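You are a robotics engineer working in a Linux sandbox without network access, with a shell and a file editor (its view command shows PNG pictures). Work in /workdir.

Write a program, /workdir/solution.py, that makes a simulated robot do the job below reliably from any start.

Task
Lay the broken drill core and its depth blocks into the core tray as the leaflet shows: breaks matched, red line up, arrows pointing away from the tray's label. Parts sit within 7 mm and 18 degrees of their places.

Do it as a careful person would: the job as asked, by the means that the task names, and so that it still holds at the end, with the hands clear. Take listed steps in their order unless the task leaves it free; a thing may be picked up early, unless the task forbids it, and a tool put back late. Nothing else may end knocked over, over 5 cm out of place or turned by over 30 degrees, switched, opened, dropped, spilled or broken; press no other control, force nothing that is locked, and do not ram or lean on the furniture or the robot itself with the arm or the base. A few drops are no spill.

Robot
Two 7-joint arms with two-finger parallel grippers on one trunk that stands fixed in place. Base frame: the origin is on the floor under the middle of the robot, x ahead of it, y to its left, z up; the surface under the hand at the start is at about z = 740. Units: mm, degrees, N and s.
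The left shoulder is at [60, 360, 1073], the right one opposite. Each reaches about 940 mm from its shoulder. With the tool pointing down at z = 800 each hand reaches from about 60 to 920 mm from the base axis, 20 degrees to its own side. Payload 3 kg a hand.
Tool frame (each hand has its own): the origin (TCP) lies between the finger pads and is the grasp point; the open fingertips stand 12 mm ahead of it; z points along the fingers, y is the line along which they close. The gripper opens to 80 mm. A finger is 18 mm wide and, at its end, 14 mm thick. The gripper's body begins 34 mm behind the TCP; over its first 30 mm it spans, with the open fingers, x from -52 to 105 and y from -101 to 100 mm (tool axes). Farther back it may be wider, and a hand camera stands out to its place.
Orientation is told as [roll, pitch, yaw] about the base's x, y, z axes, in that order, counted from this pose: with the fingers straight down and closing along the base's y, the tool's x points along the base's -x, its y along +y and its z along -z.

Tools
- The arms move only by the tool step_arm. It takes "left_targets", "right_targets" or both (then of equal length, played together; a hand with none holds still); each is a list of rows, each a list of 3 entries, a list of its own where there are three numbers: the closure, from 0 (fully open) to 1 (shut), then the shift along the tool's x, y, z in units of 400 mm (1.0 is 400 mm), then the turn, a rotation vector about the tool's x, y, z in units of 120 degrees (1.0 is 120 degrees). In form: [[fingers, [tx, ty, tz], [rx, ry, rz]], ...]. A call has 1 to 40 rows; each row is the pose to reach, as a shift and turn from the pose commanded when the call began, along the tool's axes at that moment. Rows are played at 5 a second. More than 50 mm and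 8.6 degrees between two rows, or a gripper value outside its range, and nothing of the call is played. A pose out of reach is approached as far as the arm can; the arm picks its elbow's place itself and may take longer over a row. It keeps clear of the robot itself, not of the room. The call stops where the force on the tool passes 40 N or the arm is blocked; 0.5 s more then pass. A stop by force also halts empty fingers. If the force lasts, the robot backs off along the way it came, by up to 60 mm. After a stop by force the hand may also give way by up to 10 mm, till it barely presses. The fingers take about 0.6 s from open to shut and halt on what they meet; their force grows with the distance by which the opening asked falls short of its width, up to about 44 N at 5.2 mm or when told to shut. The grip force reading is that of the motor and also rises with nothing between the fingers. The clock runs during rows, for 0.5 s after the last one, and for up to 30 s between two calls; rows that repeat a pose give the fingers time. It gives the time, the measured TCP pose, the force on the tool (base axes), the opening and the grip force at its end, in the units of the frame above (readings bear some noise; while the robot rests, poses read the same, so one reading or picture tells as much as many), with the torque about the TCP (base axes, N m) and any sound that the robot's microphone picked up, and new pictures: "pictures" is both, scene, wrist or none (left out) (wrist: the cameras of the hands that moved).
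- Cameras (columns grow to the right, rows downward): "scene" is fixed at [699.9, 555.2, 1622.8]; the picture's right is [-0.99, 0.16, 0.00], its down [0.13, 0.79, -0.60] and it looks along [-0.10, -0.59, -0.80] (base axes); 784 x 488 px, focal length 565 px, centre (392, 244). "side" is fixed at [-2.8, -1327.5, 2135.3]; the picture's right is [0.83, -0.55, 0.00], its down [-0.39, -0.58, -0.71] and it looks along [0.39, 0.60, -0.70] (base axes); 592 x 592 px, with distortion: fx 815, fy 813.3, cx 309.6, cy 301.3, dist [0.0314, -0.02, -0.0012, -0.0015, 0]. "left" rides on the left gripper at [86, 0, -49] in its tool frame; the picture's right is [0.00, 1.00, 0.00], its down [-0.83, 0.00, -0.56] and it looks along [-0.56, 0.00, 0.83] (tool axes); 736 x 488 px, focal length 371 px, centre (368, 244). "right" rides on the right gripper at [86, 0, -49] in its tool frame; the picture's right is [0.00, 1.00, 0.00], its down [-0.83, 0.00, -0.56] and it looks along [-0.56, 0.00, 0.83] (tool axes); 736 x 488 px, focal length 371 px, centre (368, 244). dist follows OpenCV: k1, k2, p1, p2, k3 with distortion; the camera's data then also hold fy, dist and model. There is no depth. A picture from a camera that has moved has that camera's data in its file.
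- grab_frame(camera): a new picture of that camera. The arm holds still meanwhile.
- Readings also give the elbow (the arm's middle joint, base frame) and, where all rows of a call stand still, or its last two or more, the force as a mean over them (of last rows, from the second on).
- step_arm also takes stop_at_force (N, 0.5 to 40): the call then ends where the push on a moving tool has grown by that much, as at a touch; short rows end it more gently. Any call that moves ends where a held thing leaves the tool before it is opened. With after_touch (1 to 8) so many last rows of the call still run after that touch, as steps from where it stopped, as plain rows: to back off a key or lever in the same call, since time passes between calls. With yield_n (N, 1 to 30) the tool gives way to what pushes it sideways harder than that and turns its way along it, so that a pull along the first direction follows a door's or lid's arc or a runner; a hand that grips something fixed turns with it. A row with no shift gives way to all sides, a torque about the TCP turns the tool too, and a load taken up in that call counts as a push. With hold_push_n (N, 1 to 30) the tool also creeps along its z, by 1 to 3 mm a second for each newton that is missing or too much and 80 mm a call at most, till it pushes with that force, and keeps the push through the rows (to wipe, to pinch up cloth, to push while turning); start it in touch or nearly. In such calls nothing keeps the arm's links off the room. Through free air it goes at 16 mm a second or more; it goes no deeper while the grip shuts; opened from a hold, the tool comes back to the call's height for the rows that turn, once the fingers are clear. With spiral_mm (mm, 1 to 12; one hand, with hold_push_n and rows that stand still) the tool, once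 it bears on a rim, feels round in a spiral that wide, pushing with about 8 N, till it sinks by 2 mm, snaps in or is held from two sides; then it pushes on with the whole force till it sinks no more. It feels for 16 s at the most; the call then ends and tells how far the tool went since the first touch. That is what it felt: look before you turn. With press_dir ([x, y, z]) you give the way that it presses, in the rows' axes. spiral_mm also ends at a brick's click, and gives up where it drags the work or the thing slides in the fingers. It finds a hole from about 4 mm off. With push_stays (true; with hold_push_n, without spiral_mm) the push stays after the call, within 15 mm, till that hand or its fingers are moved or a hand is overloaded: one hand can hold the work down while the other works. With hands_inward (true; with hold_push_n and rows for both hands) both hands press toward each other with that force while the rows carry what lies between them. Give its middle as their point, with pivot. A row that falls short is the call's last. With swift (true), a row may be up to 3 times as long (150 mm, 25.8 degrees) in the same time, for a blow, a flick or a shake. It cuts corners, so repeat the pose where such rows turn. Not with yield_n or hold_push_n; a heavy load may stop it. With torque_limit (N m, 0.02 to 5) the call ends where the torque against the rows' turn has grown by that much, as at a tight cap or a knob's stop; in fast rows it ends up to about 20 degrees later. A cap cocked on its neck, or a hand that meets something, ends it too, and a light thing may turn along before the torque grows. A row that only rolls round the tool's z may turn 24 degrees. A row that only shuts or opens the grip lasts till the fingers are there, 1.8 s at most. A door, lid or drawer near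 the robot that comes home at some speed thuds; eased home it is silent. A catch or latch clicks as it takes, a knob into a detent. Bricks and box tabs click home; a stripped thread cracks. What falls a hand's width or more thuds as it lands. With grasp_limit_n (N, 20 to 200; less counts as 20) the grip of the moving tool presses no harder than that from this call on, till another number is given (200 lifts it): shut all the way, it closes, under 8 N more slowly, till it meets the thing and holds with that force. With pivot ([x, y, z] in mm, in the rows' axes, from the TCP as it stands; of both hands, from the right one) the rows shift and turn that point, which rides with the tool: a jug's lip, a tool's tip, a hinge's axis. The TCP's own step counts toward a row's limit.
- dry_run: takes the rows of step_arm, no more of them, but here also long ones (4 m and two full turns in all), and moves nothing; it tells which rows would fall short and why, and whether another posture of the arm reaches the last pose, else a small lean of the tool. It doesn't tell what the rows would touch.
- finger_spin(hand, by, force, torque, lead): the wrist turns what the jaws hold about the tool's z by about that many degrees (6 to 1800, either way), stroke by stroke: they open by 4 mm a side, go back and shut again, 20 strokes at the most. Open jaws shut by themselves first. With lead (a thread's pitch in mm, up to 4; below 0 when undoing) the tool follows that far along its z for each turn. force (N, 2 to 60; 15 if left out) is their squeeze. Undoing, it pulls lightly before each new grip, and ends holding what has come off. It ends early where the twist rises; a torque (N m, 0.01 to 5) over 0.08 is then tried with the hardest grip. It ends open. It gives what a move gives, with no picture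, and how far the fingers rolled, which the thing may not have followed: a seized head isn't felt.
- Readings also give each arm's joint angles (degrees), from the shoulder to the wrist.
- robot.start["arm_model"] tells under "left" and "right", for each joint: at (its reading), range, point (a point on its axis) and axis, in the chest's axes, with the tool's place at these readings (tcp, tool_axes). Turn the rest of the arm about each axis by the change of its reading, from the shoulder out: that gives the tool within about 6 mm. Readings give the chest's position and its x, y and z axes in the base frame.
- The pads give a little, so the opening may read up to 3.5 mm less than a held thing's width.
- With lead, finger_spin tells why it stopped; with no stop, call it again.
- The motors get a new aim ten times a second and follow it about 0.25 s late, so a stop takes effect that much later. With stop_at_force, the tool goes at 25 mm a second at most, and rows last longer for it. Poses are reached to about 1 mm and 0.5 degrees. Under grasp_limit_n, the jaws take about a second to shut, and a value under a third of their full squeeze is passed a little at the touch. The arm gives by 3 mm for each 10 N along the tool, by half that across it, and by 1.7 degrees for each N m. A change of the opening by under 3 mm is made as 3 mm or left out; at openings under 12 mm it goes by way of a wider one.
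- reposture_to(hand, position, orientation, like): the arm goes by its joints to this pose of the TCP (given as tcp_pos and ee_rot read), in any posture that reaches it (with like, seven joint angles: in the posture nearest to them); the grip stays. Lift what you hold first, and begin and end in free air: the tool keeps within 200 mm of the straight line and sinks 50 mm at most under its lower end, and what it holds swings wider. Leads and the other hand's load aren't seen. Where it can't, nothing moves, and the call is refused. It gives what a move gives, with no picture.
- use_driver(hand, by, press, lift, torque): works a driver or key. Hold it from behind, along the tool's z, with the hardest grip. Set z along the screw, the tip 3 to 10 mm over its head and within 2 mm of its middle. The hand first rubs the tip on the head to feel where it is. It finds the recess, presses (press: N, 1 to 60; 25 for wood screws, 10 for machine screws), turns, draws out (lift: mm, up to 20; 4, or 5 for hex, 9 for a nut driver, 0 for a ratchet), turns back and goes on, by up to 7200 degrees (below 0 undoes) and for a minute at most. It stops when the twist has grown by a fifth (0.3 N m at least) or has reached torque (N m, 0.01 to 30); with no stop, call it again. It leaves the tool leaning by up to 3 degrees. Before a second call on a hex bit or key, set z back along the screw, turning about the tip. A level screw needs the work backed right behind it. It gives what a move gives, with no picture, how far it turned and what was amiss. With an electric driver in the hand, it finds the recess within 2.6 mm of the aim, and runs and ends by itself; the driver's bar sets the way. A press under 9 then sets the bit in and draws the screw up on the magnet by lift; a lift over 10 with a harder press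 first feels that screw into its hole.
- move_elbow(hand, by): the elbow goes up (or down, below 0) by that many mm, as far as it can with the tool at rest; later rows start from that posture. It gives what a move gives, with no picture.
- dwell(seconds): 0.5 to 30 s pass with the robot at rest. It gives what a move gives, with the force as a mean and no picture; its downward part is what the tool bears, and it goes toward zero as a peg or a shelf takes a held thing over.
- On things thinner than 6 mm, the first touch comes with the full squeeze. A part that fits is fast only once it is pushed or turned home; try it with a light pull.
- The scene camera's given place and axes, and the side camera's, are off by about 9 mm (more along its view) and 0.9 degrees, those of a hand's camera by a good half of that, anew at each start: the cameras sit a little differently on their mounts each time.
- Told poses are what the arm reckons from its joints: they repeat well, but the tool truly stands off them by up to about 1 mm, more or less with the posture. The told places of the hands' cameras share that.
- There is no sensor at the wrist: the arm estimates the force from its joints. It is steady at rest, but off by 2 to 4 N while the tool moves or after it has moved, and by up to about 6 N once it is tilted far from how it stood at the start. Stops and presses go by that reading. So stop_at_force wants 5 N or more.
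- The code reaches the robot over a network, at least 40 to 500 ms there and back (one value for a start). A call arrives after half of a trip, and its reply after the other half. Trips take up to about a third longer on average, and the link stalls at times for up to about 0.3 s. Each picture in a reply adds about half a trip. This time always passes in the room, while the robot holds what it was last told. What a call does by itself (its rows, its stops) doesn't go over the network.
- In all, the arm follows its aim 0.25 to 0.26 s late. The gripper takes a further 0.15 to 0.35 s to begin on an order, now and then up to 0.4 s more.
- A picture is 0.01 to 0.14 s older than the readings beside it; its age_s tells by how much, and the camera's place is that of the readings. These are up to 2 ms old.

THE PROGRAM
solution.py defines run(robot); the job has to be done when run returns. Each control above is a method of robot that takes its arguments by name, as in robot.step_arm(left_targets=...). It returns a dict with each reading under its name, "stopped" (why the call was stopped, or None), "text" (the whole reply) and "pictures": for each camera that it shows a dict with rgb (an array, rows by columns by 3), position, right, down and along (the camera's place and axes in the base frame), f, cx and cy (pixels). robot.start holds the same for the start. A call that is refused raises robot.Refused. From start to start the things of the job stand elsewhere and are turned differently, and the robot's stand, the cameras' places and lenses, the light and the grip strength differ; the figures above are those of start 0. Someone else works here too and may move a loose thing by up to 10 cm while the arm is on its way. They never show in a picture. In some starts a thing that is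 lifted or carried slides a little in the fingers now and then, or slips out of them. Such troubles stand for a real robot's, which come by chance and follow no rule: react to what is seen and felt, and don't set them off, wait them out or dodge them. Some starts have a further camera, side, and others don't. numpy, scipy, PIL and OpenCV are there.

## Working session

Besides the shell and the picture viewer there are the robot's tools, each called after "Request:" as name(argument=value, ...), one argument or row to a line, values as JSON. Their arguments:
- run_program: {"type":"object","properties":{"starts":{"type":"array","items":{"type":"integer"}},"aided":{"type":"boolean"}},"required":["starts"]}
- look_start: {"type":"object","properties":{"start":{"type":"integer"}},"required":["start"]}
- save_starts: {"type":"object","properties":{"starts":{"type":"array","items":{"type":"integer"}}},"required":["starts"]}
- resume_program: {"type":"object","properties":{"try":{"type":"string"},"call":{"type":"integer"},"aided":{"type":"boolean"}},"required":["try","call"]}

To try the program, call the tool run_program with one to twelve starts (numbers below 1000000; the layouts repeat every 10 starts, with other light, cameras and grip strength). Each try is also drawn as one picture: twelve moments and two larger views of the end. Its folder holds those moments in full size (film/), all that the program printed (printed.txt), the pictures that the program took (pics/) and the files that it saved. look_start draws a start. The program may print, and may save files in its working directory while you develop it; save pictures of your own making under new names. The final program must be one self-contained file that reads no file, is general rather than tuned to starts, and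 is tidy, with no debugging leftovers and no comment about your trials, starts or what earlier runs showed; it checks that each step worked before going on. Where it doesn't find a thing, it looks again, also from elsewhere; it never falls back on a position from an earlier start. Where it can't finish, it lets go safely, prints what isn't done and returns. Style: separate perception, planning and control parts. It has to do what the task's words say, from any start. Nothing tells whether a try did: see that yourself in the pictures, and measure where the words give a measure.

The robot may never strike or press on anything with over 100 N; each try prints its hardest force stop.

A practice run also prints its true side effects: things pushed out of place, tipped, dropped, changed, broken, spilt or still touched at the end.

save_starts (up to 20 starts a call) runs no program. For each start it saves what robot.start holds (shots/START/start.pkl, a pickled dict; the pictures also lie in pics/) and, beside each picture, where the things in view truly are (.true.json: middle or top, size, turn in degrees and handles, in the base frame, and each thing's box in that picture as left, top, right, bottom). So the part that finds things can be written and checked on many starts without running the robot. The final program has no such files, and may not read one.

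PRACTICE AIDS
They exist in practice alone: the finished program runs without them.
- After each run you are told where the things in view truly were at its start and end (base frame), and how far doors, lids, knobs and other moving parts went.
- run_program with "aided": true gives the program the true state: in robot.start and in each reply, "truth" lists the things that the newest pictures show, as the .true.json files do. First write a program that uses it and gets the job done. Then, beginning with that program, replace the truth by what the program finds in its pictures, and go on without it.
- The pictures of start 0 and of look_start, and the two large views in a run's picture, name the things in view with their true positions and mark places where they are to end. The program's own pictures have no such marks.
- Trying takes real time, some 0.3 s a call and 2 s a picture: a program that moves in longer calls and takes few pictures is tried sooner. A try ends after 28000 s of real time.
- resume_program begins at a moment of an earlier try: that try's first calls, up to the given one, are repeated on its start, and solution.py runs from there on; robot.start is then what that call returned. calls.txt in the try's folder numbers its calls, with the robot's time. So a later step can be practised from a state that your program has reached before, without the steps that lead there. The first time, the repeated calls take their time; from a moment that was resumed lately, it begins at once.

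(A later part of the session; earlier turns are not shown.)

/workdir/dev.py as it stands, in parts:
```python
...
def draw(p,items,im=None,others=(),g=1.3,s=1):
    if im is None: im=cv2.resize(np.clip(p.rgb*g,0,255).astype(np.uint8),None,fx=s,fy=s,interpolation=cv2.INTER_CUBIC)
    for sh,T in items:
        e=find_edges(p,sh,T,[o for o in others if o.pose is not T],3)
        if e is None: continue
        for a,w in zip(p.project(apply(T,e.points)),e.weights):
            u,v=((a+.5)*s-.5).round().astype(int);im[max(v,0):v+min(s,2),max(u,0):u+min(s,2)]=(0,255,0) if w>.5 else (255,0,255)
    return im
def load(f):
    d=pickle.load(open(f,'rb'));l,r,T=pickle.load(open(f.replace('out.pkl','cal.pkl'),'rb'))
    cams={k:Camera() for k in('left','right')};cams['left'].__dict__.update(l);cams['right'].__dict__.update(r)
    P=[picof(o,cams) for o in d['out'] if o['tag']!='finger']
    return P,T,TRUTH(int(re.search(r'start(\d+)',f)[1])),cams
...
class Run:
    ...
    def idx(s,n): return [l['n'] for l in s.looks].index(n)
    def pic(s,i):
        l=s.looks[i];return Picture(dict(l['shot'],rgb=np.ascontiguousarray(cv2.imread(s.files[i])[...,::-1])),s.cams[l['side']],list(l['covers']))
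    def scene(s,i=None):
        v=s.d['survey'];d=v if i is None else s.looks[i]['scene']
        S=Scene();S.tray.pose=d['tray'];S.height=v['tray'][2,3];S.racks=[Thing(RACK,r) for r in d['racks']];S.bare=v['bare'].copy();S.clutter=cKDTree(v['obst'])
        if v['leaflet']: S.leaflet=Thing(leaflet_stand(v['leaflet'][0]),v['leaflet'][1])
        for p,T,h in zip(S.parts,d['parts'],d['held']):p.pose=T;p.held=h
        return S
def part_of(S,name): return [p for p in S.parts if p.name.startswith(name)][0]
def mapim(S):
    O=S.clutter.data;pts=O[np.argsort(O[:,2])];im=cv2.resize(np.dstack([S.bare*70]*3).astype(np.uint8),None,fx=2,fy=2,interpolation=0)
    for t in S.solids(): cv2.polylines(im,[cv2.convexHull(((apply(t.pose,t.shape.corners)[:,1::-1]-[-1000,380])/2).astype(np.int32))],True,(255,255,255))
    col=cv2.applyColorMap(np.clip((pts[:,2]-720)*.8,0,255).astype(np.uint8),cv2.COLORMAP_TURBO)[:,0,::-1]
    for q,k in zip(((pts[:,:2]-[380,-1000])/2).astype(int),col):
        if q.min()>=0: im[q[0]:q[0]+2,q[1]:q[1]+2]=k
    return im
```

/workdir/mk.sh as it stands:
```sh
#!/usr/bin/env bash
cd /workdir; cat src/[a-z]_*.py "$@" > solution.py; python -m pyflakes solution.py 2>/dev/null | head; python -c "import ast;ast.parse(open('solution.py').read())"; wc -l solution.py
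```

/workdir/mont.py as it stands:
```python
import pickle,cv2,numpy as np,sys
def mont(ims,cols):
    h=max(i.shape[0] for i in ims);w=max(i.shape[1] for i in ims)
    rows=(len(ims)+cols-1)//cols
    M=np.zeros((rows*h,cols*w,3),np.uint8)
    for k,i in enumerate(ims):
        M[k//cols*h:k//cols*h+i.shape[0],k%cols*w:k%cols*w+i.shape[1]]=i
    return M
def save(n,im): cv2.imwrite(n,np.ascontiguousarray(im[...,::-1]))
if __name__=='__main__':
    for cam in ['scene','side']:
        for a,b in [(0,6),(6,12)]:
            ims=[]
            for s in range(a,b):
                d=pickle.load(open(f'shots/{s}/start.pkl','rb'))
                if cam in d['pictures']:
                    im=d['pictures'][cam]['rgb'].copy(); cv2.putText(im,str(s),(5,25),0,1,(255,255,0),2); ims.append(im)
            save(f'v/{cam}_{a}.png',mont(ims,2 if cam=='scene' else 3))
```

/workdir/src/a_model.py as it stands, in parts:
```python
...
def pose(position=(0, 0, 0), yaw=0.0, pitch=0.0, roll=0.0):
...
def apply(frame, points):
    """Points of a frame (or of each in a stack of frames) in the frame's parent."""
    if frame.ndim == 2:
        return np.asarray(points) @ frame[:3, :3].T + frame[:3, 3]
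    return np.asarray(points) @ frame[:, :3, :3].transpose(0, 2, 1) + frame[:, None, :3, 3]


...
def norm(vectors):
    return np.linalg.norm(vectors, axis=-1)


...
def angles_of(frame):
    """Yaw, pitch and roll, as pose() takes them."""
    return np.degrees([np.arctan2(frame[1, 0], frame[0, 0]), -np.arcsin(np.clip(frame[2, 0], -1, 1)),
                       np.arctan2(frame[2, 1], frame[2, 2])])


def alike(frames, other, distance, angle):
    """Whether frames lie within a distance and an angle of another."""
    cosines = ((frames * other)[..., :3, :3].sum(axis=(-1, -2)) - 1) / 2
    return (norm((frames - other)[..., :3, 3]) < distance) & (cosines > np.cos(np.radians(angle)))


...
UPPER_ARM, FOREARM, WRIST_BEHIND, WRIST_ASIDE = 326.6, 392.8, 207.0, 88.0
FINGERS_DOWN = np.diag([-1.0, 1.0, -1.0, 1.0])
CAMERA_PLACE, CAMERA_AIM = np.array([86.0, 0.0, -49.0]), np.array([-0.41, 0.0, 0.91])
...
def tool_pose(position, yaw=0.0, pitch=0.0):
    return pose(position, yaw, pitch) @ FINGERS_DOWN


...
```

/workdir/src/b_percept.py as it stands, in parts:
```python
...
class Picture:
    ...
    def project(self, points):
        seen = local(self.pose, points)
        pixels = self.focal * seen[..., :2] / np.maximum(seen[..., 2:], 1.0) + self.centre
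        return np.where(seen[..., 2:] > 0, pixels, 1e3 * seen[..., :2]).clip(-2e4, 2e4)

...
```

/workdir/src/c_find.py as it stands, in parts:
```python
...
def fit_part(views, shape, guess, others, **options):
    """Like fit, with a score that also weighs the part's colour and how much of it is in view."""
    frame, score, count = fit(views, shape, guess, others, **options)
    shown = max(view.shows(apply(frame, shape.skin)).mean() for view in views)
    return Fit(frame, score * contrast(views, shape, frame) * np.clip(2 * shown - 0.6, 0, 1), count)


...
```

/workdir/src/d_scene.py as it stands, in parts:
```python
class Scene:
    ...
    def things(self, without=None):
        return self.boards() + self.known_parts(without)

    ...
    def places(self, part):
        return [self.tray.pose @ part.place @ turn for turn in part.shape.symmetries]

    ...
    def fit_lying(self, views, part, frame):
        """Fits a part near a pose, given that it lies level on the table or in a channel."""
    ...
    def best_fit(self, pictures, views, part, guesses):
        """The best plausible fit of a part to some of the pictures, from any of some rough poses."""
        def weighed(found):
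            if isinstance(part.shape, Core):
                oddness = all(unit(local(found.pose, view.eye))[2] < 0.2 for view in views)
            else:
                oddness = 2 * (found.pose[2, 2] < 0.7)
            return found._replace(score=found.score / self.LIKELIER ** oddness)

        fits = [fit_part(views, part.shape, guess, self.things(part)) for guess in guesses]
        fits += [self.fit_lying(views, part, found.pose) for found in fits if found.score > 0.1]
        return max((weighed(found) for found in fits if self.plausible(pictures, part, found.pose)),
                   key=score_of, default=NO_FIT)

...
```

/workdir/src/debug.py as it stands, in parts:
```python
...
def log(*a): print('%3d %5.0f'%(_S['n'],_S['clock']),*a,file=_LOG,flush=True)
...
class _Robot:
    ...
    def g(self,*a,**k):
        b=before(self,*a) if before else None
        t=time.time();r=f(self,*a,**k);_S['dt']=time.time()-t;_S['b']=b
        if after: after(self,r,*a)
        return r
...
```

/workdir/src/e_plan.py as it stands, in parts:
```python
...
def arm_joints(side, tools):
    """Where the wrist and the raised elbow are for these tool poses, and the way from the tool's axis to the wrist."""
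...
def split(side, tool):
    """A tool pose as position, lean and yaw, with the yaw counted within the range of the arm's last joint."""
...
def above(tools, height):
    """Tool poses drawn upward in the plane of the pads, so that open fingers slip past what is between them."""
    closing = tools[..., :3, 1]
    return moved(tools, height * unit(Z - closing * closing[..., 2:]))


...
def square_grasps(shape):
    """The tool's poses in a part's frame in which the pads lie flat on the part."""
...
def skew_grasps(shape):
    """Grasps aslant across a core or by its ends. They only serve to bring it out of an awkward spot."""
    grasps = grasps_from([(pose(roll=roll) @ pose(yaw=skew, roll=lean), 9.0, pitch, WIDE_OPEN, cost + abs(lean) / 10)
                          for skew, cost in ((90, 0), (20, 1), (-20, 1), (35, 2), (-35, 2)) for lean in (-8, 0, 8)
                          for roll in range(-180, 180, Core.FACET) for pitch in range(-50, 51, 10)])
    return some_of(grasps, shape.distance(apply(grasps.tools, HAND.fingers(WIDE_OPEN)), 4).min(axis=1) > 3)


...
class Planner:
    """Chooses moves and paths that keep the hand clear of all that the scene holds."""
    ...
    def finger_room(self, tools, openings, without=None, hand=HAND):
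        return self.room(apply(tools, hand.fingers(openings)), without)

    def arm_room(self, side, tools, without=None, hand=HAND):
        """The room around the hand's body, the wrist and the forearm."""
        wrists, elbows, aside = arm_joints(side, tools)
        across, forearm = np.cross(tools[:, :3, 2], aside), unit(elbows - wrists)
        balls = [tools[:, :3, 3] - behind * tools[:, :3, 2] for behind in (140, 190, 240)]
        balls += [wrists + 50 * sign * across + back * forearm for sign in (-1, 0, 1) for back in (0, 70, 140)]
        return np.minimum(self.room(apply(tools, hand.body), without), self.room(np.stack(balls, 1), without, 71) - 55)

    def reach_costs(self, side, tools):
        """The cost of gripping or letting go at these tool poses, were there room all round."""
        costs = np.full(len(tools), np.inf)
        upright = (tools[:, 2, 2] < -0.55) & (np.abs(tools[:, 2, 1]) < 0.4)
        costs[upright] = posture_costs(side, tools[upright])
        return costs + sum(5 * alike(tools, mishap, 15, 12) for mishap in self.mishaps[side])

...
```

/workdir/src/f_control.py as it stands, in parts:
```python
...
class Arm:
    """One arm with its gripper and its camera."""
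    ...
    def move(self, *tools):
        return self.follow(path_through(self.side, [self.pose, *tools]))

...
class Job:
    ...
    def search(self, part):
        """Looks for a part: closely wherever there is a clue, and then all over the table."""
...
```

```bash
cd /workdir && cat > lg.sh <<'E'
#!/usr/bin/env bash
# prints the unusual lines of a run's log
python3 - "$@" <<'P'
import sys,re,glob
for d in sys.argv[1:]:
  for f in sorted(glob.glob(f'/workdir/runs/{d}*/log.txt')):
    print('==',f.split('/')[-2])
    for l in open(f):
        l=l.rstrip();nums=[[float(x) for x in g.split()] for g in re.findall(r'\[([-\d. ]+)\]',l)]
        if ' grip ' in l or 'tray True' in l or ' LAY ' in l or ('SEARCHED' in l and 'True' in l): continue
        if ' hold ' in l and max(map(abs,nums[0]))<2.5 and max(map(abs,nums[1]))<6: continue
        if ' measure ' in l and 'None' not in l:
            ok=max(nums[-1])>5
            if 'PLACE' in l: ok&=max(map(abs,nums[0]))<2.6 and max(map(abs,nums[1]))<5
            if 'ERR' in l: ok&=max(map(abs,nums[2]))<2
            if ok: continue
        if re.search(r' (plan|refined|release) ',l) and 'GOAL' in l and float(re.search(r' ([\d.]+) open',l)[1])<12: continue
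        print(re.sub(r' +',' ',l).replace(' piece','').replace(' depth block','')[:170])
P
E
chmod +x lg.sh; ./lg.sh 012_start9 012_start1 | grep -v "PLACE.*ERR" | head -120
```

```text
== 012_start9
 45 98 survey True [715. -59.8 739.9][-90. 0. 0.] 2 racks, leaflet [ 0.1 108.8 -0.1] missing [] 136s
 47 133 measure yellow [ 543.3 -303.5 756.7][153.7 -0.4 -0. ] ERR [ 0.3 0.5 -3.3] -0 scores [9. 8.8 9.4]
 58 163 refined NO MOVE
 58 163 plan short laterite right 16.0 open 44 lift 3.5 GOAL 0.2s
 61 172 refined NO MOVE
 61 172 plan short laterite right 18.6 open 44 lift 0.0 REST [ 544. -276. 757.9][180. -0. 0.] 3.0s
 81 233 ! stopped in row 12 (left hand): the held thing left the tool; the commanded pose is now the []
 81 233 short left [714.2 -25.5 825.9] yaw -110 tilt 8 lean 7 aim [763.3 42.9 826.4] yaw -90 tilt 9 lean 9
 86 247 FOUND short laterite [656.9 -64.2 762.9][-89.6 -0. 54.8] ERR [-0.1 0.5 -0.1] 0 tilt 54
 86 247 plan short laterite right 49.2 open 44 lift 0.0 REST [ 544. -276. 757.9][45. -0. 36.] 4.7s
 97 283 plan short laterite right 22.0 open 44 lift 0.0 REST [ 544. -276. 757.9][-90. -0. 0.] 1.7s
135 391 plan short sandstone right 12.8 open 44 lift 0.7 GOAL 0.5s
137 396 refined short sandstone right 12.3 open 44 lift 0.7 GOAL 0.0s
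141 408 ! stopped in row 14 (right hand): the held thing left the tool; the commanded pose is now th []
141 408 short right [695.5 57.2 828.6] yaw 6 tilt 2 lean -0 aim [768.1 -85.5 826.9] yaw -90 tilt 5 lean 5
148 425 FOUND short sandstone [655.8 31.6 762.9][-89.7 0. 136.9] ERR [-0.1 -0.2 -0.1] 0 tilt 140
148 425 plan short sandstone left 123.7 open 44 lift 0.0 REST [544. 132. 757.9][-45. -0. 126.] 6.2s
159 458 plan short sandstone left 93.4 open 44 lift 0.0 REST [544. 132. 757.9][135. -0. 90.] 7.3s
171 496 plan short sandstone left 63.6 open 44 lift 0.0 REST [544. 132. 757.9][135. -0. 54.] 7.0s
183 534 plan short sandstone left 30.5 open 44 lift 0.0 REST [544. 132. 757.9][-135. -0. 18.] 3.4s
194 563 plan short sandstone left 18.8 open 44 lift 0.0 REST [544. 132. 757.9][180. -0. 0.] 8.0s
222 646 measure long sandstone [ 699.9 -425.3 767.4][-89.8 -0.7 -0.1] ERR [-0.1 -2.1 1.3] 0 scores [8.6 8.6 8.7]
257 745 plan NO MOVE
260 758 plan NO MOVE
289 839 ! stopped in row 4 (left hand): the held thing left the tool; the commanded pose is now the []
293 851 FOUND red [ 567.9 -208.3 759.9][46.8 -0. -0. ] ERR [-0.1 -0.3 -0.1] -0
318 919 plan long basalt left 67.6 open 44 lift 0.0 REST [540. 176. 757.9][180. -0. 54.] 1.1s
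321 933 refined NO MOVE
321 933 plan long basalt left 59.4 open 80 lift 0.0 REST [540. 176. 757.9][ 0. -0. 90.] 0.5s
324 944 refined long basalt left 11.3 open 80 lift 0.0 REST [540. 176. 757.9][ 0. -0. 90.] 0.0s
327 953 ! stopped in row 4 (left hand): the held thing left the tool; the commanded pose is now the []
343 1002 FOUND long basalt [923.2 269.2 757.9][-51.4 0. 85.6] ERR [ 0. -0.8 -0.1] -0 tilt 90
343 1002 plan long basalt left 66.2 open 44 lift 0.0 REST [ 556. -204. 757.9][ 0. -0. 54.] 5.7s
355 1038 plan long basalt right 26.7 open 44 lift 1.4 REST [ 552. -208. 757.9][180. -0. 18.] 1.8s
401 1172 ! stopped in row 4 (right hand): the held thing left the tool; the commanded pose is now the []
403 1178 FOUND long granite [ 768.1 -305.6 765.9][-90.1 0. -0.8] ERR [ 0.1 -0.4 -0.1] -0
425 1236 INSPECT
430 1254 plan NO MOVE
433 1267 plan NO MOVE
433 1267 INSPECT
438 1285 plan NO MOVE
441 1299 plan NO MOVE
441 1299 INSPECT
447 1326 END real 1202s
== 012_start1
 45 86 survey True [765. -59.5 739.8][-90. 0. 0.] 2 racks, leaflet [ 0. 108.8 -0. ] missing ['short marl'] 133s
 47 120 FOUND short marl [ 817.7 -440.9 765.8][-89.8 0. 0.1] ERR [-0.3 -0.2 -0.2] 0
 59 150 plan short laterite right 21.5 open 44 lift 0.0 REST [ 604. -168. 757.8][180. -0. 0.] 3.0s
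 85 219 plan long laterite left 25.5 open 44 lift 0.0 REST [ 604. -168. 757.8][180. -0. 0.] 4.1s
109 282 plan short sandstone left 26.9 open 44 lift 0.0 REST [ 604. -168. 757.8][ 0. -0. 0.] 1.5s
152 398 measure green [601.2 7.3 757.5][141.1 0.1 0.1] ERR [ 1.2 -0.7 -2.5] 0 scores [8.3 8.4 9.9]
203 521 ! stopped in row 9 (right hand): the force on the tool changed by as much as was asked; the []
203 521 short right [ 761.1 -182.1 807.6] yaw 91 tilt 13 lean -7 aim [ 764. -181.9 775.2] yaw 91 tilt 12 lean -6
207 527 ! stopped in row 9 (right hand): the force on the tool changed by as much as was asked; the []
207 527 short right [ 759.8 -181.2 807.8] yaw 91 tilt 11 lean -8 aim [ 763.5 -181.6 775.7] yaw 91 tilt 11 lean -8
227 568 measure red [ 593.4 -252.5 757.8][80.9 -0.3 0.1] ERR [ 0.4 1.5 -2.2] -0 scores [8.1 8.1 9.4]
236 587 plan long granite right 4.2 open 44 lift 0.0 REST [ 604. -164. 757.8][ 0. -0. 0.] 1.6s
247 614 plan NO MOVE
250 623 plan short basalt right 23.5 open 44 lift 0.0 REST [604. -80. 757.8][ 0. -0. 0.] 0.9s
252 628 refined NO MOVE
252 628 plan short basalt right 14.2 open 80 lift 0.0 REST [604. -80. 757.8][ 0. -0. 0.] 0.5s
255 638 refined short basalt right 12.1 open 80 lift 0.0 REST [604. -80. 757.8][ 0. -0. 0.] 0.0s
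280 700 refined NO MOVE
282 705 measure long basalt [759.8 205.9 768. ][-90. 1. -0.6] ERR [-0.2 1.6 2. ] 0 scores [8.2 8.3 8.4]
293 727 refined NO MOVE
319 795 ! None ['right hand out of reach, approached as far as the arm can: row 15 (row 15: joint 1, 2 at its end (1 is at the shoulder); short by 13.0 mm and 5.0 degrees
319 795 short right [624.6 46.2 821.7] yaw 2 tilt 0 lean 0 aim [600.6 103. 820.8] yaw -24 tilt 0 lean -0
320 796 ! None ['right hand out of reach, approached as far as the arm can: row 2 (row 2: joint 1 at its end (1 is at the shoulder); short by 3.0 mm and 4.0 degrees)']
320 796 short right [624.2 45.8 821.5] yaw 5 tilt 0 lean 0 aim [600.6 103. 820.8] yaw 156 tilt 0 lean 0
321 798 ! None ['right hand out of reach, approached as far as the arm can: row 2 (row 2: joint 1 at its end (1 is at the shoulder); short by 12.0 mm and 6.0 degrees)']
321 798 short right [624.3 45.9 821.9] yaw 4 tilt 0 lean 0 aim [600.6 103. 822.8] yaw -24 tilt 15 lean -0
322 799 ! None ['right hand out of reach, approached as far as the arm can: row 2 (row 2: joint 1 at its end (1 is at the shoulder); short by 3.0 mm and 4.0 degrees)']
322 799 short right [624.3 45.8 821.8] yaw 8 tilt 0 lean -0 aim [600.6 103. 822.8] yaw 156 tilt 15 lean 0
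323 800 ! None ['right hand out of reach, approached as far as the arm can: row 2 (row 2: joint 1, 2 at its end (1 is at the shoulder); short by 7.0 mm and 3.0 degrees)']
323 800 short right [620.7 49.9 821.4] yaw 5 tilt 1 lean -0 aim [600.6 103. 822.8] yaw -24 tilt 15 lean -0
324 801 ! None ['right hand out of reach, approached as far as the arm can: row 2 (row 2: joint 1 at its end (1 is at the shoulder); short by 3.0 mm and 4.0 degrees)']
324 801 short right [620.8 48.9 822.4] yaw 8 tilt 1 lean -0 aim [600.6 103. 837.3] yaw 156 tilt 15 lean 0
325 802 ! None ['right hand out of reach, approached as far as the arm can: row 2 (row 2: joint 1 at its end (1 is at the shoulder); short by 3.0 mm and 3.0 degrees)']
325 802 short right [620.6 49.2 821.6] yaw 12 tilt 2 lean -1 aim [600.6 103. 823.7] yaw 156 tilt 30 lean 0
326 804 ! None ['right hand out of reach, approached as far as the arm can: row 2 (row 2: joint 1 at its end (1 is at the shoulder); short by 8.0 mm and 6.0 degrees)']
326 804 short right [621. 50.2 821.9] yaw 12 tilt 1 lean -0 aim [600.6 103. 830.7] yaw -24 tilt 30 lean -0
327 805 ! None ['right hand out of reach, approached as far as the arm can: row 2 (row 2: joint 1, 2 at its end (1 is at the shoulder); short by 5.0 mm and 3.0 degrees)']
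327 805 short right [618.9 52. 823.3] yaw 9 tilt 3 lean -2 aim [600.6 103. 838.2] yaw -24 tilt 30 lean -0
328 806 ! None ['right hand out of reach, approached as far as the arm can: row 2 (row 2: joint 1, 2 at its end (1 is at the shoulder); short by 10.0 mm and 6.0 degrees)'
328 806 short right [617.6 52.5 823.5] yaw 9 tilt 3 lean -1 aim [600.6 103. 820.8] yaw -24 tilt 0 lean -0
329 807 ! None ['right hand out of reach, approached as far as the arm can: row 2 (row 2: joint 1 at its end (1 is at the shoulder); short by 2.0 mm and 4.0 degrees)']
329 807 short right [618.1 52.6 822.7] yaw 12 tilt 4 lean -2 aim [600.6 103. 820.8] yaw 156 tilt 0 lean 0
330 808 ! None ['right hand out of reach, approached as far as the arm can: row 2 (row 2: joint 1 at its end (1 is at the shoulder); short by 9.0 mm and 6.0 degrees)']
330 808 short right [618.2 53. 822.5] yaw 12 tilt 3 lean -1 aim [600.6 103. 822.8] yaw -24 tilt 15 lean -0
330 808 INSPECT
334 823 short left [754.9 23.9 917.9] yaw 0 tilt 0 lean 0 aim [756.8 25.2 920.2] yaw 0 tilt 0 lean 0
347 856 INSPECT
352 873 plan NO MOVE
356 882 refined NO MOVE
374 914 hold [ 3.3 0.3 -2.9][ 0. -2.8 -0.4] ERR [0.3 0.8 1.3] -0 tilt 3
378 923 INSPECT
385 954 END real 897s
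```

```bash
cd /workdir && ls runs/012_start1 | head -20; sed -n '316,320p' runs/012_start1/calls.txt | cut -c1-600; sed -n '/^19[0-9] /p;/^20[0-9] /p;/^21[0-9] /p' runs/012_start1/log.txt | cut -c1-170; python - <<'E'
import pickle,numpy as np
np.set_printoptions(precision=2,suppress=True,linewidth=170)
d=pickle.load(open('/workdir/shots/1/start.pkl','rb'))
print(d.keys());m=d['arm_model']['right']
for k,v in m.items():
    if k=='joints':
        for j in v: print(j)
    else: print(k,v)
E
```

```text
calls.txt
film
film.png
log.txt
pics
printed.txt
solution.py
state.pkl
316 788.6 s step_arm
317 790.3 s step_arm
318 790.5 s grab_frame
319 795.1 s step_arm
320 796.3 s step_arm
191   492    hold [0.  0.1 0.1][-0.3 -0.7  1. ] ERR [-0.1  0.2 -0.1] 0 tilt 1
191   492    tray True [764.9 -59.6 739.8][-90.   0.   0.]
193   498    grip r 44 gap 43.9 [ 765.  -111.8  770.6] yaw 90 tilt 1 lean 1 F [-0.4 -1.  -0.6]
195   500    measure long limestone piece PLACE [-0.5  0.1  0. ][-0.1 -0.  -0.4] ERR [ 0.   0.8 -0.2] -0 scores [9.7 9.5 9.5]
195   500 LAY short limestone piece [605.9 263.  757.8][-61.3   0.   -0.8]
195   500   plan short limestone piece right 7.0 open 44 lift 3.5 GOAL 0.5s
197   505    measure short limestone piece [605.9 263.3 757.8][-61.6  -0.   -0.2] ERR [-0.7  0.2 -0.2] -1 scores [10.2 10.2 10.2]
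199   512    grip r 0 gap 35.7 [604.8 262.9 768.2] yaw 120 tilt 14 lean -9 F [-0.6  0.3  0.1]
202   518    hold [ 1.3 -0.2  1.2][ 0.  -0.3 -0.4] ERR [0.6 0.2 0.6] -0 tilt 1
202   518    tray True [764.9 -59.7 739.8][-90.   0.   0.]
203   521    ! stopped in row 9 (right hand): the force on the tool changed by as much as was asked; the  []
203   521    short right [ 761.1 -182.1  807.6] yaw 91 tilt 13 lean -7 aim [ 764.  -181.9  775.2] yaw 91 tilt 12 lean -6
206   524    hold [-0.2  0.2 -0.5][0.4 3.1 0.1] ERR [-0.3 -0.5  0.4] 0 tilt 3
206   524    tray True [764.8 -59.8 739.8][-90.   0.   0.]
207   527    ! stopped in row 9 (right hand): the force on the tool changed by as much as was asked; the  []
207   527    short right [ 759.8 -181.2  807.8] yaw 91 tilt 11 lean -8 aim [ 763.5 -181.6  775.7] yaw 91 tilt 11 lean -8
210   533    hold [ 0.3 -0.1  0.2][ 0.5  2.1 -0.2] ERR [-1.   0.5  0.7] -0 tilt 3
210   533    tray True [765.4 -59.8 739.8][-90.   0.   0.]
212   539    grip r 44 gap 43.7 [ 605.9 -166.4  767.1] yaw 0 tilt 11 lean -9 F [-1.2 -1.7 -0.2]
214   541    measure short limestone piece [ 604.5 -167.8  757.8][179.8   0.   -0.4] ERR [-0.2  0.2 -0.2] -0 scores [9.9 9.9 9.9]
214   541   plan short limestone piece right 0.8 open 44 lift 0.0 GOAL 0.1s
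216   544    measure short limestone piece [ 604.4 -167.7  757.8][179.9  -0.   -0.1] ERR [-0.3  0.3 -0.2] -0 scores [9.3 9.3 9.3]
218   550    grip r 0 gap 35.7 [ 603.7 -167.4  767. ] yaw -0 tilt 10 lean 0 F [ 1.  -0.4 -0.9]
dict_keys(['stopped', 'text', 'clock', 'left_tcp_pos', 'left_ee_rot', 'left_wrist_force', 'left_ft_torque', 'left_finger_gap', 'left_grasp_force', 'left_joint angles', 'left_elbow', 'right_tcp_pos', 'right_ee_rot', 'right_wrist_force', 'right_ft_torque', 'right_finger_gap', 'right_grasp_force', 'right_joint angles', 'right_elbow', 'chest position', 'chest axes', 'pictures', 'arm_model'])
at [31.3, -15.57, 9.11, 135.24, 2.8, 60.16, 38.69]
range [[-164.0, 164.0], [-99.0, 99.0], [-164.0, 164.0], [6.0, 174.0], [-164.0, 164.0], [-33.0, 179.0], [-209.0, 119.0]]
point [[60.0, -360.0, 0.0], [60.0, -360.0, 0.0], [-12.5, -404.1, 304.4], [47.8, -352.1, 326.3], [337.3, -115.1, 206.7], [337.3, -115.1, 206.7], [406.0, -60.1, 99.8]]
axis [[0.0, 0.0, 1.0], [-0.5196, 0.8544, 0.0], [-0.2293, -0.1394, 0.9633], [-0.6433, 0.7644, -0.0425], [0.6772, 0.5422, -0.4974], [-0.6251, 0.7805, -0.0001], [0.0002, 0.0, -1.0]]
slides [False, False, False, False, False, False, False]
tcp [406.0, -60.1, -0.2]
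tool_axes [[-1.0, 0.0, -0.0002], [0.0, 1.0, 0.0], [0.0002, 0.0, -1.0]]
```

View /workdir/runs/012_start1/film.png

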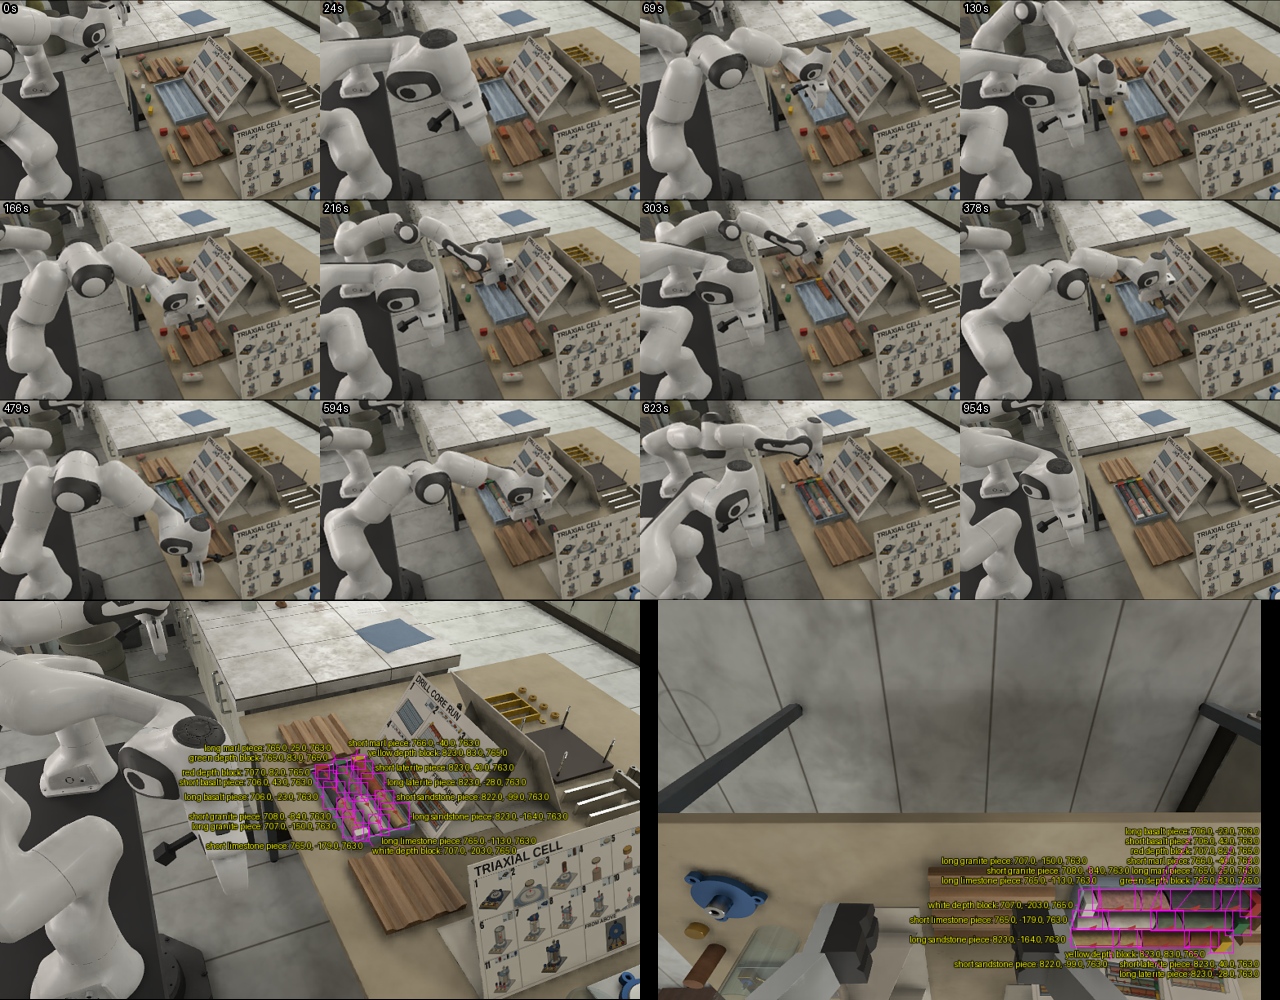

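```bash
cd /workdir && ls runs/012_start1/pics | head -8; ls runs/012_start1/film; cat runs/012_start1/pics/$(ls runs/012_start1/pics | grep json | tail -1) | head -c 600; grep -h "out of reach" runs/012_start4/log.txt runs/012_start9/log.txt | head -3
```

```text
000_left.json
000_left.png
000_right.json
000_right.png
000_scene.json
000_scene.png
000_side.json
000_side.png
00_0s.png
01_24s.png
02_69s.png
03_130s.png
04_166s.png
05_216s.png
06_303s.png
07_378s.png
08_479s.png
09_594s.png
10_823s.png
11_954s.png
{"position": [670.6, 28.4, 970.6], "right": [-0.0003, 1.0, 0.0007], "down": [0.8246, -0.0002, 0.5657], "along": [0.5657, 0.0007, -0.8246], "f": 370.6, "cx": 368.0, "cy": 244.0, "age_s": 0.043}
```

```bash
cd /workdir && cat > src/test3.py <<'E'


def run(robot):
    np.set_printoptions(precision=0,suppress=True,linewidth=200)
    arm=Arm(robot,'right');rd=arm.read;L={}
    def read(o): rd(o);L['o']=o
    arm.read=read
    def show(tag,aim=None):
        o=L['o'];print(tag,o['clock'],np.array(o['right_joint angles']),'elbow off',np.array(o['right_elbow'])-arm_joints('right',arm.pose[None])[1][0],'' if aim is None else 'miss %.1f'%norm((aim-arm.pose)[:3,3]))
    def mv(T,tag=''): arm.move(T);show(tag,T)
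    mv(arm.home,'home')
    for i in range(2):
        mv(tool_pose((600,-400,900),150),'a');mv(tool_pose((620,0,900),150),'b');mv(tool_pose((620,0,900),-50),'c');mv(arm.home,'home')
    mv(tool_pose((620,0,900),170),'d')
    read(robot.dwell(seconds=1));show('dwell',tool_pose((620,0,900),170))
    read(robot.move_elbow(hand='right',by=100));show('elbow');print(L['o']['text'][-200:])
    mv(tool_pose((620,0,900),-50),'e')
    read(robot.move_elbow(hand='right',by=100));show('elbow')
    mv(tool_pose((620,0,900),170),'d')
    o=L['o'];like=list(o['right_joint angles']);like[0]=33;like[2]=like[4]=0;like[1]=30
    read(robot.reposture_to(hand='right',position=o['right_tcp_pos'],orientation=o['right_ee_rot'],like=like));show('repost')
    mv(arm.home,'home')
    read(robot.reposture_to(hand='right',position=[340,-430,1060],orientation=[0,0,0],like=[-14,-40,0,160,0,60,-14]));show('repost')
E
./mk.sh src/test3.py
```

```text
1609 solution.py
```

Request:
run_program(
  starts=[1],
  aided=true,
)

```text
start 1: the program ran to its end; ended at 94 s after 26 calls; force stops 0; side effects: none; picture: runs/013_start1/film.png
truly, at the start (base frame, mm): yellow depth block middle [581.0, -92.0, 760.0], turned -27.0 degrees; short laterite piece middle [682.0, -300.0, 766.0], turned -90.0 degrees; long laterite piece middle [905.0, 194.0, 758.0], turned 165.0 degrees; short sandstone piece middle [919.0, 297.0, 758.0], turned 98.0 degrees; long sandstone piece middle [588.0, -395.0, 758.0], turned 87.0 degrees; green depth block middle [600.0, 8.0, 760.0], turned -39.0 degrees; long marl piece middle [692.0, 319.0, 766.0], turned -90.0 degrees; short marl piece middle [818.0, -439.0, 766.0], turned -90.0 degrees; long limestone piece middle [618.0, -528.0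, 758.0], turned -16.0 degrees; short limestone piece middle [605.0, 266.0, 758.0], turned -61.0 degrees; red depth block middle [593.0, -254.0, 760.0], turned 81.0 degrees; short basalt piece middle [926.0, -366.0, 758.0], turned 81.0 degrees; long basalt piece middle [760.0, 203.0, 766.0], turned -90.0 degrees; short granite piece middle [689.0, 435.0, 758.0], turned -160.0 degrees; long granite piece middle [818.0, -306.0, 766.0], turned -90.0 degrees; white depth block middle [601.0, 103.0, 760.0], turned -24.0 degrees
truly, at the end (base frame, mm): yellow depth block middle [581.0, -92.0, 760.0], turned -27.0 degrees; short laterite piece middle [682.0, -300.0, 766.0], turned -90.0 degrees; long laterite piece middle [905.0, 194.0, 758.0], turned 165.0 degrees; short sandstone piece middle [919.0, 297.0, 758.0], turned 98.0 degrees; long sandstone piece middle [588.0, -395.0, 758.0], turned 87.0 degrees; green depth block middle [600.0, 8.0, 760.0], turned -39.0 degrees; long marl piece middle [692.0, 319.0, 766.0], turned -90.0 degrees; short marl piece middle [818.0, -439.0, 766.0], turned -90.0 degrees; long limestone piece middle [618.0, -528.0, 758.0], turned -16.0 degrees; short limestone piece middle [605.0, 266.0, 758.0], turned -61.0 degrees; red depth block middle [593.0, -254.0, 760.0], turned 81.0 degrees; short basalt piece middle [926.0, -366.0, 758.0], turned 81.0 degrees; long basalt piece middle [760.0, 203.0, 766.0], turned -90.0 degrees; short granite piece middle [689.0, 435.0, 758.0], turned -160.0 degrees; long granite piece middle [818.0, -306.0, 766.0], turned -90.0 degrees; white depth block middle [601.0, 103.0, 760.0], turned -24.0 degrees
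home 3.7 [  8. -52. -20. 162. -17.  69.   1.] elbow off [ -16. -100.  -14.] miss 0.5
a 10.2 [  42.   20.  -46.  128.   22.   40. -169.] elbow off [  5.  74. -10.] miss 1.0
b 14.1 [  62.   36.  -33.   99.   24.   52. -132.] elbow off [-42.  65. -14.] miss 1.9
c 22.0 [ 82.  54. -63.  96.  53.  64.  54.] elbow off [-89. 138. -71.] miss 0.5
home 26.7 [ 127.   60. -145.  161.   31.   76.  -42.] elbow off [ 77. 175. -50.] miss 2.7
a 33.2 [ 131.  -19. -135.  128.  -21.   40. -139.] elbow off [ -6. -71.  -9.] miss 0.3
b 37.2 [ 163.  -55. -116.   96.  -54.   65.  -88.] elbow off [  90. -139.  -73.] miss 0.5
c 45.1 [ 164.  -52. -119.   97.  -51.   63.  111.] elbow off [  85. -133.  -65.] miss 0.6
home 49.8 [ 52. -82. -50. 157. -50.  97.  35.] elbow off [  45. -325. -173.] miss 0.6
d 57.0 [ 156.  -79.  -95.   95.  -79.   85. -101.] elbow off [ 121. -180. -172.] miss 0.3
dwell 58.8 [ 156.  -79.  -95.   95.  -79.   85. -100.] elbow off [ 120. -180. -172.] miss 0.6
elbow 60.3 [ 162.  -56. -115.   96.  -55.   66. -107.] elbow off [  93. -143.  -78.] 
oint angles: [162.0, -55.6, -115.2, 96.4, -55.3, 65.6, -107.1]
right_elbow: [350.2, -376.0, 1221.8]
chest position: [-0.0, -0.1, 1073.1]
chest axes: [[1.0, 0.0, 0.0], [0.0, 1.0, 0.0], [0.0, 0.0, 1.0]]
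e 68.8 [ 164.  -52. -119.   97.  -51.   63.  111.] elbow off [  86. -133.  -66.] miss 0.5
elbow 69.9 [ 164.  -52. -119.   97.  -51.   63.  111.] elbow off [  86. -133.  -65.] 
d 78.4 [ 157.  -72. -100.   95.  -72.   79. -102.] elbow off [ 114. -174. -142.] miss 0.6
repost 85.3 [  10.   34.   26.   99.  -19.   51. -126.] elbow off [ 32. -50.  -7.] 
home 92.4 [-25. -50.  11. 162.   8.  68. -22.] elbow off [14. 51. -3.] miss 1.1
repost 93.7 [-14. -49.  -0. 162.  -0.  67. -14.] elbow off [-0. -1. -1.]
```

```bash
cd /workdir && cat > t16.py <<'E'
from dev import *
ims=[]
def crop(v,items,c,s=3,h=200):
    im=draw(v,items,s=s);u,w=(v.project(c)*s).astype(int)
    im=np.pad(im,((h,h),(h,h),(0,0)));return im[w:w+2*h,u:u+2*h]
for r,n,name in (('012_start9',47,'yellow'),('012_start1',152,'green'),('012_start1',227,'red'),('012_start4',51,'yellow'),('012_start4',269,'yellow'),('012_start4',217,'long basalt')):
    R=Run(r);i=R.idx(n);S=R.scene(i);p=part_of(S,name);v=R.pic(i)
    T=p.pose if p.pose is not None else S.places(p)[0]
    f=S.fit_lying([v],p,T);ims.append(crop(v,[(p.shape,f.pose)],f.pose[:3,3],3 if 'bas' not in name else 2))
cv2.imwrite('v/a.png',np.vstack([np.hstack(ims[i:i+3]) for i in range(0,len(ims),3)])[...,::-1])
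E
python t16.py
```

```text
(no output)
```

View /workdir/v/a.png

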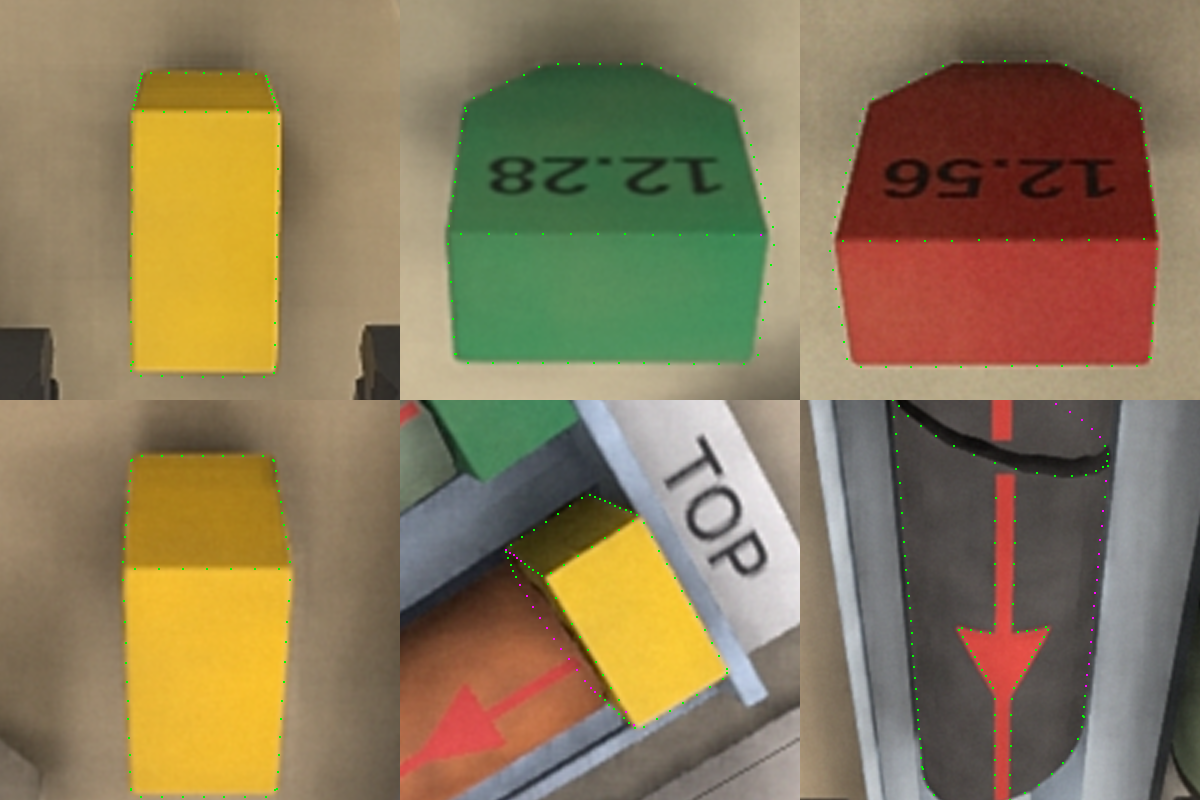

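```bash
cd /workdir && cat > ed.py <<'E'
def sub(f,old,new,cnt=1):
    f='/workdir/src/'+f;s=open(f).read()
    assert s.count(old)==cnt,(f,old[:60],s.count(old))
    open(f,'w').write(s.replace(old,new))
def between(f,a,b,new):
    f='/workdir/src/'+f;s=open(f).read()
    assert s.count(a)==1,(f,a,s.count(a))
    i=s.index(a);j=s.index(b,i+1) if b else len(s)
    open(f,'w').write(s[:i]+new+s[j:])
E
python - <<'E'
from ed import *
between('d_scene.py',"        fits = [fit_part(views, part.shape, guess, self.things(part)) for guess","        return max((weighed",
'''        fits = []
        for guess in guesses:
            free = fit_part(views, part.shape, guess, self.things(part))
            if free.score > 0.1:
                lying = self.fit_lying(views, part, free.pose)
                afloat = alike(free.pose, lying.pose, 15, 7)
                fits += [lying, free._replace(score=free.score / self.LIKELIER ** (2 * afloat))]
''')
sub('a_model.py',"FINGERS_DOWN = np.diag","HOME_PLACE, HOME_JOINTS = (340, 430, 1060), (14, -49, 0, 162, 0, 67, 14)\nFINGERS_DOWN = np.diag")
E
cat > t17.py <<'E'
from dev import *
R=Run('012_start9');i=R.idx(260);S=R.scene(i);p=part_of(S,'short marl');print(p.pose[:3,3],angles_of(p.pose))
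print(apply(S.leaflet.pose,S.leaflet.shape.corners))
v=R.pic(i);a=draw(v,[(p.shape,p.pose)]);m=cv2.resize(mapim(S),None,fx=1,fy=1)
cv2.imwrite('v/a.png',np.vstack([np.pad(a,((0,0),(0,m.shape[1]-a.shape[1]),(0,0))),m])[...,::-1])
P=Planner(S)
for nm,G in (('sq',square_grasps(p.shape)),('skew',skew_grasps(p.shape))):
    T=p.pose@G.tools;c=P.reach_costs('right',T);ok=np.isfinite(c);T=T[ok];print(nm,ok.sum())
    fr=P.finger_room(T,G.openings[ok],p);ar=P.arm_room('right',T,p);a2=P.arm_room('right',above(T,55),p)
    for k in np.argsort(-np.minimum(ar,np.where(fr>.8,99,-99)))[:6]: print(T[k,:3,3],split('right',T[k])[3:],fr[k].round(1),ar[k].round(1),a2[k].round(1),c[ok][k].round(1))
E
python t17.py
```

```text
[ 950.49 -345.59  757.91] [-108.72    0.      0.22]
[[ 823.81  142.22  739.91]
 [ 991.24  142.22  739.91]
 [ 991.24  142.22 1029.91]
 [ 823.81 -281.78  739.91]
 [ 991.24 -281.78  739.91]
 [ 991.24 -281.78 1029.91]]
sq 0
skew 0
```

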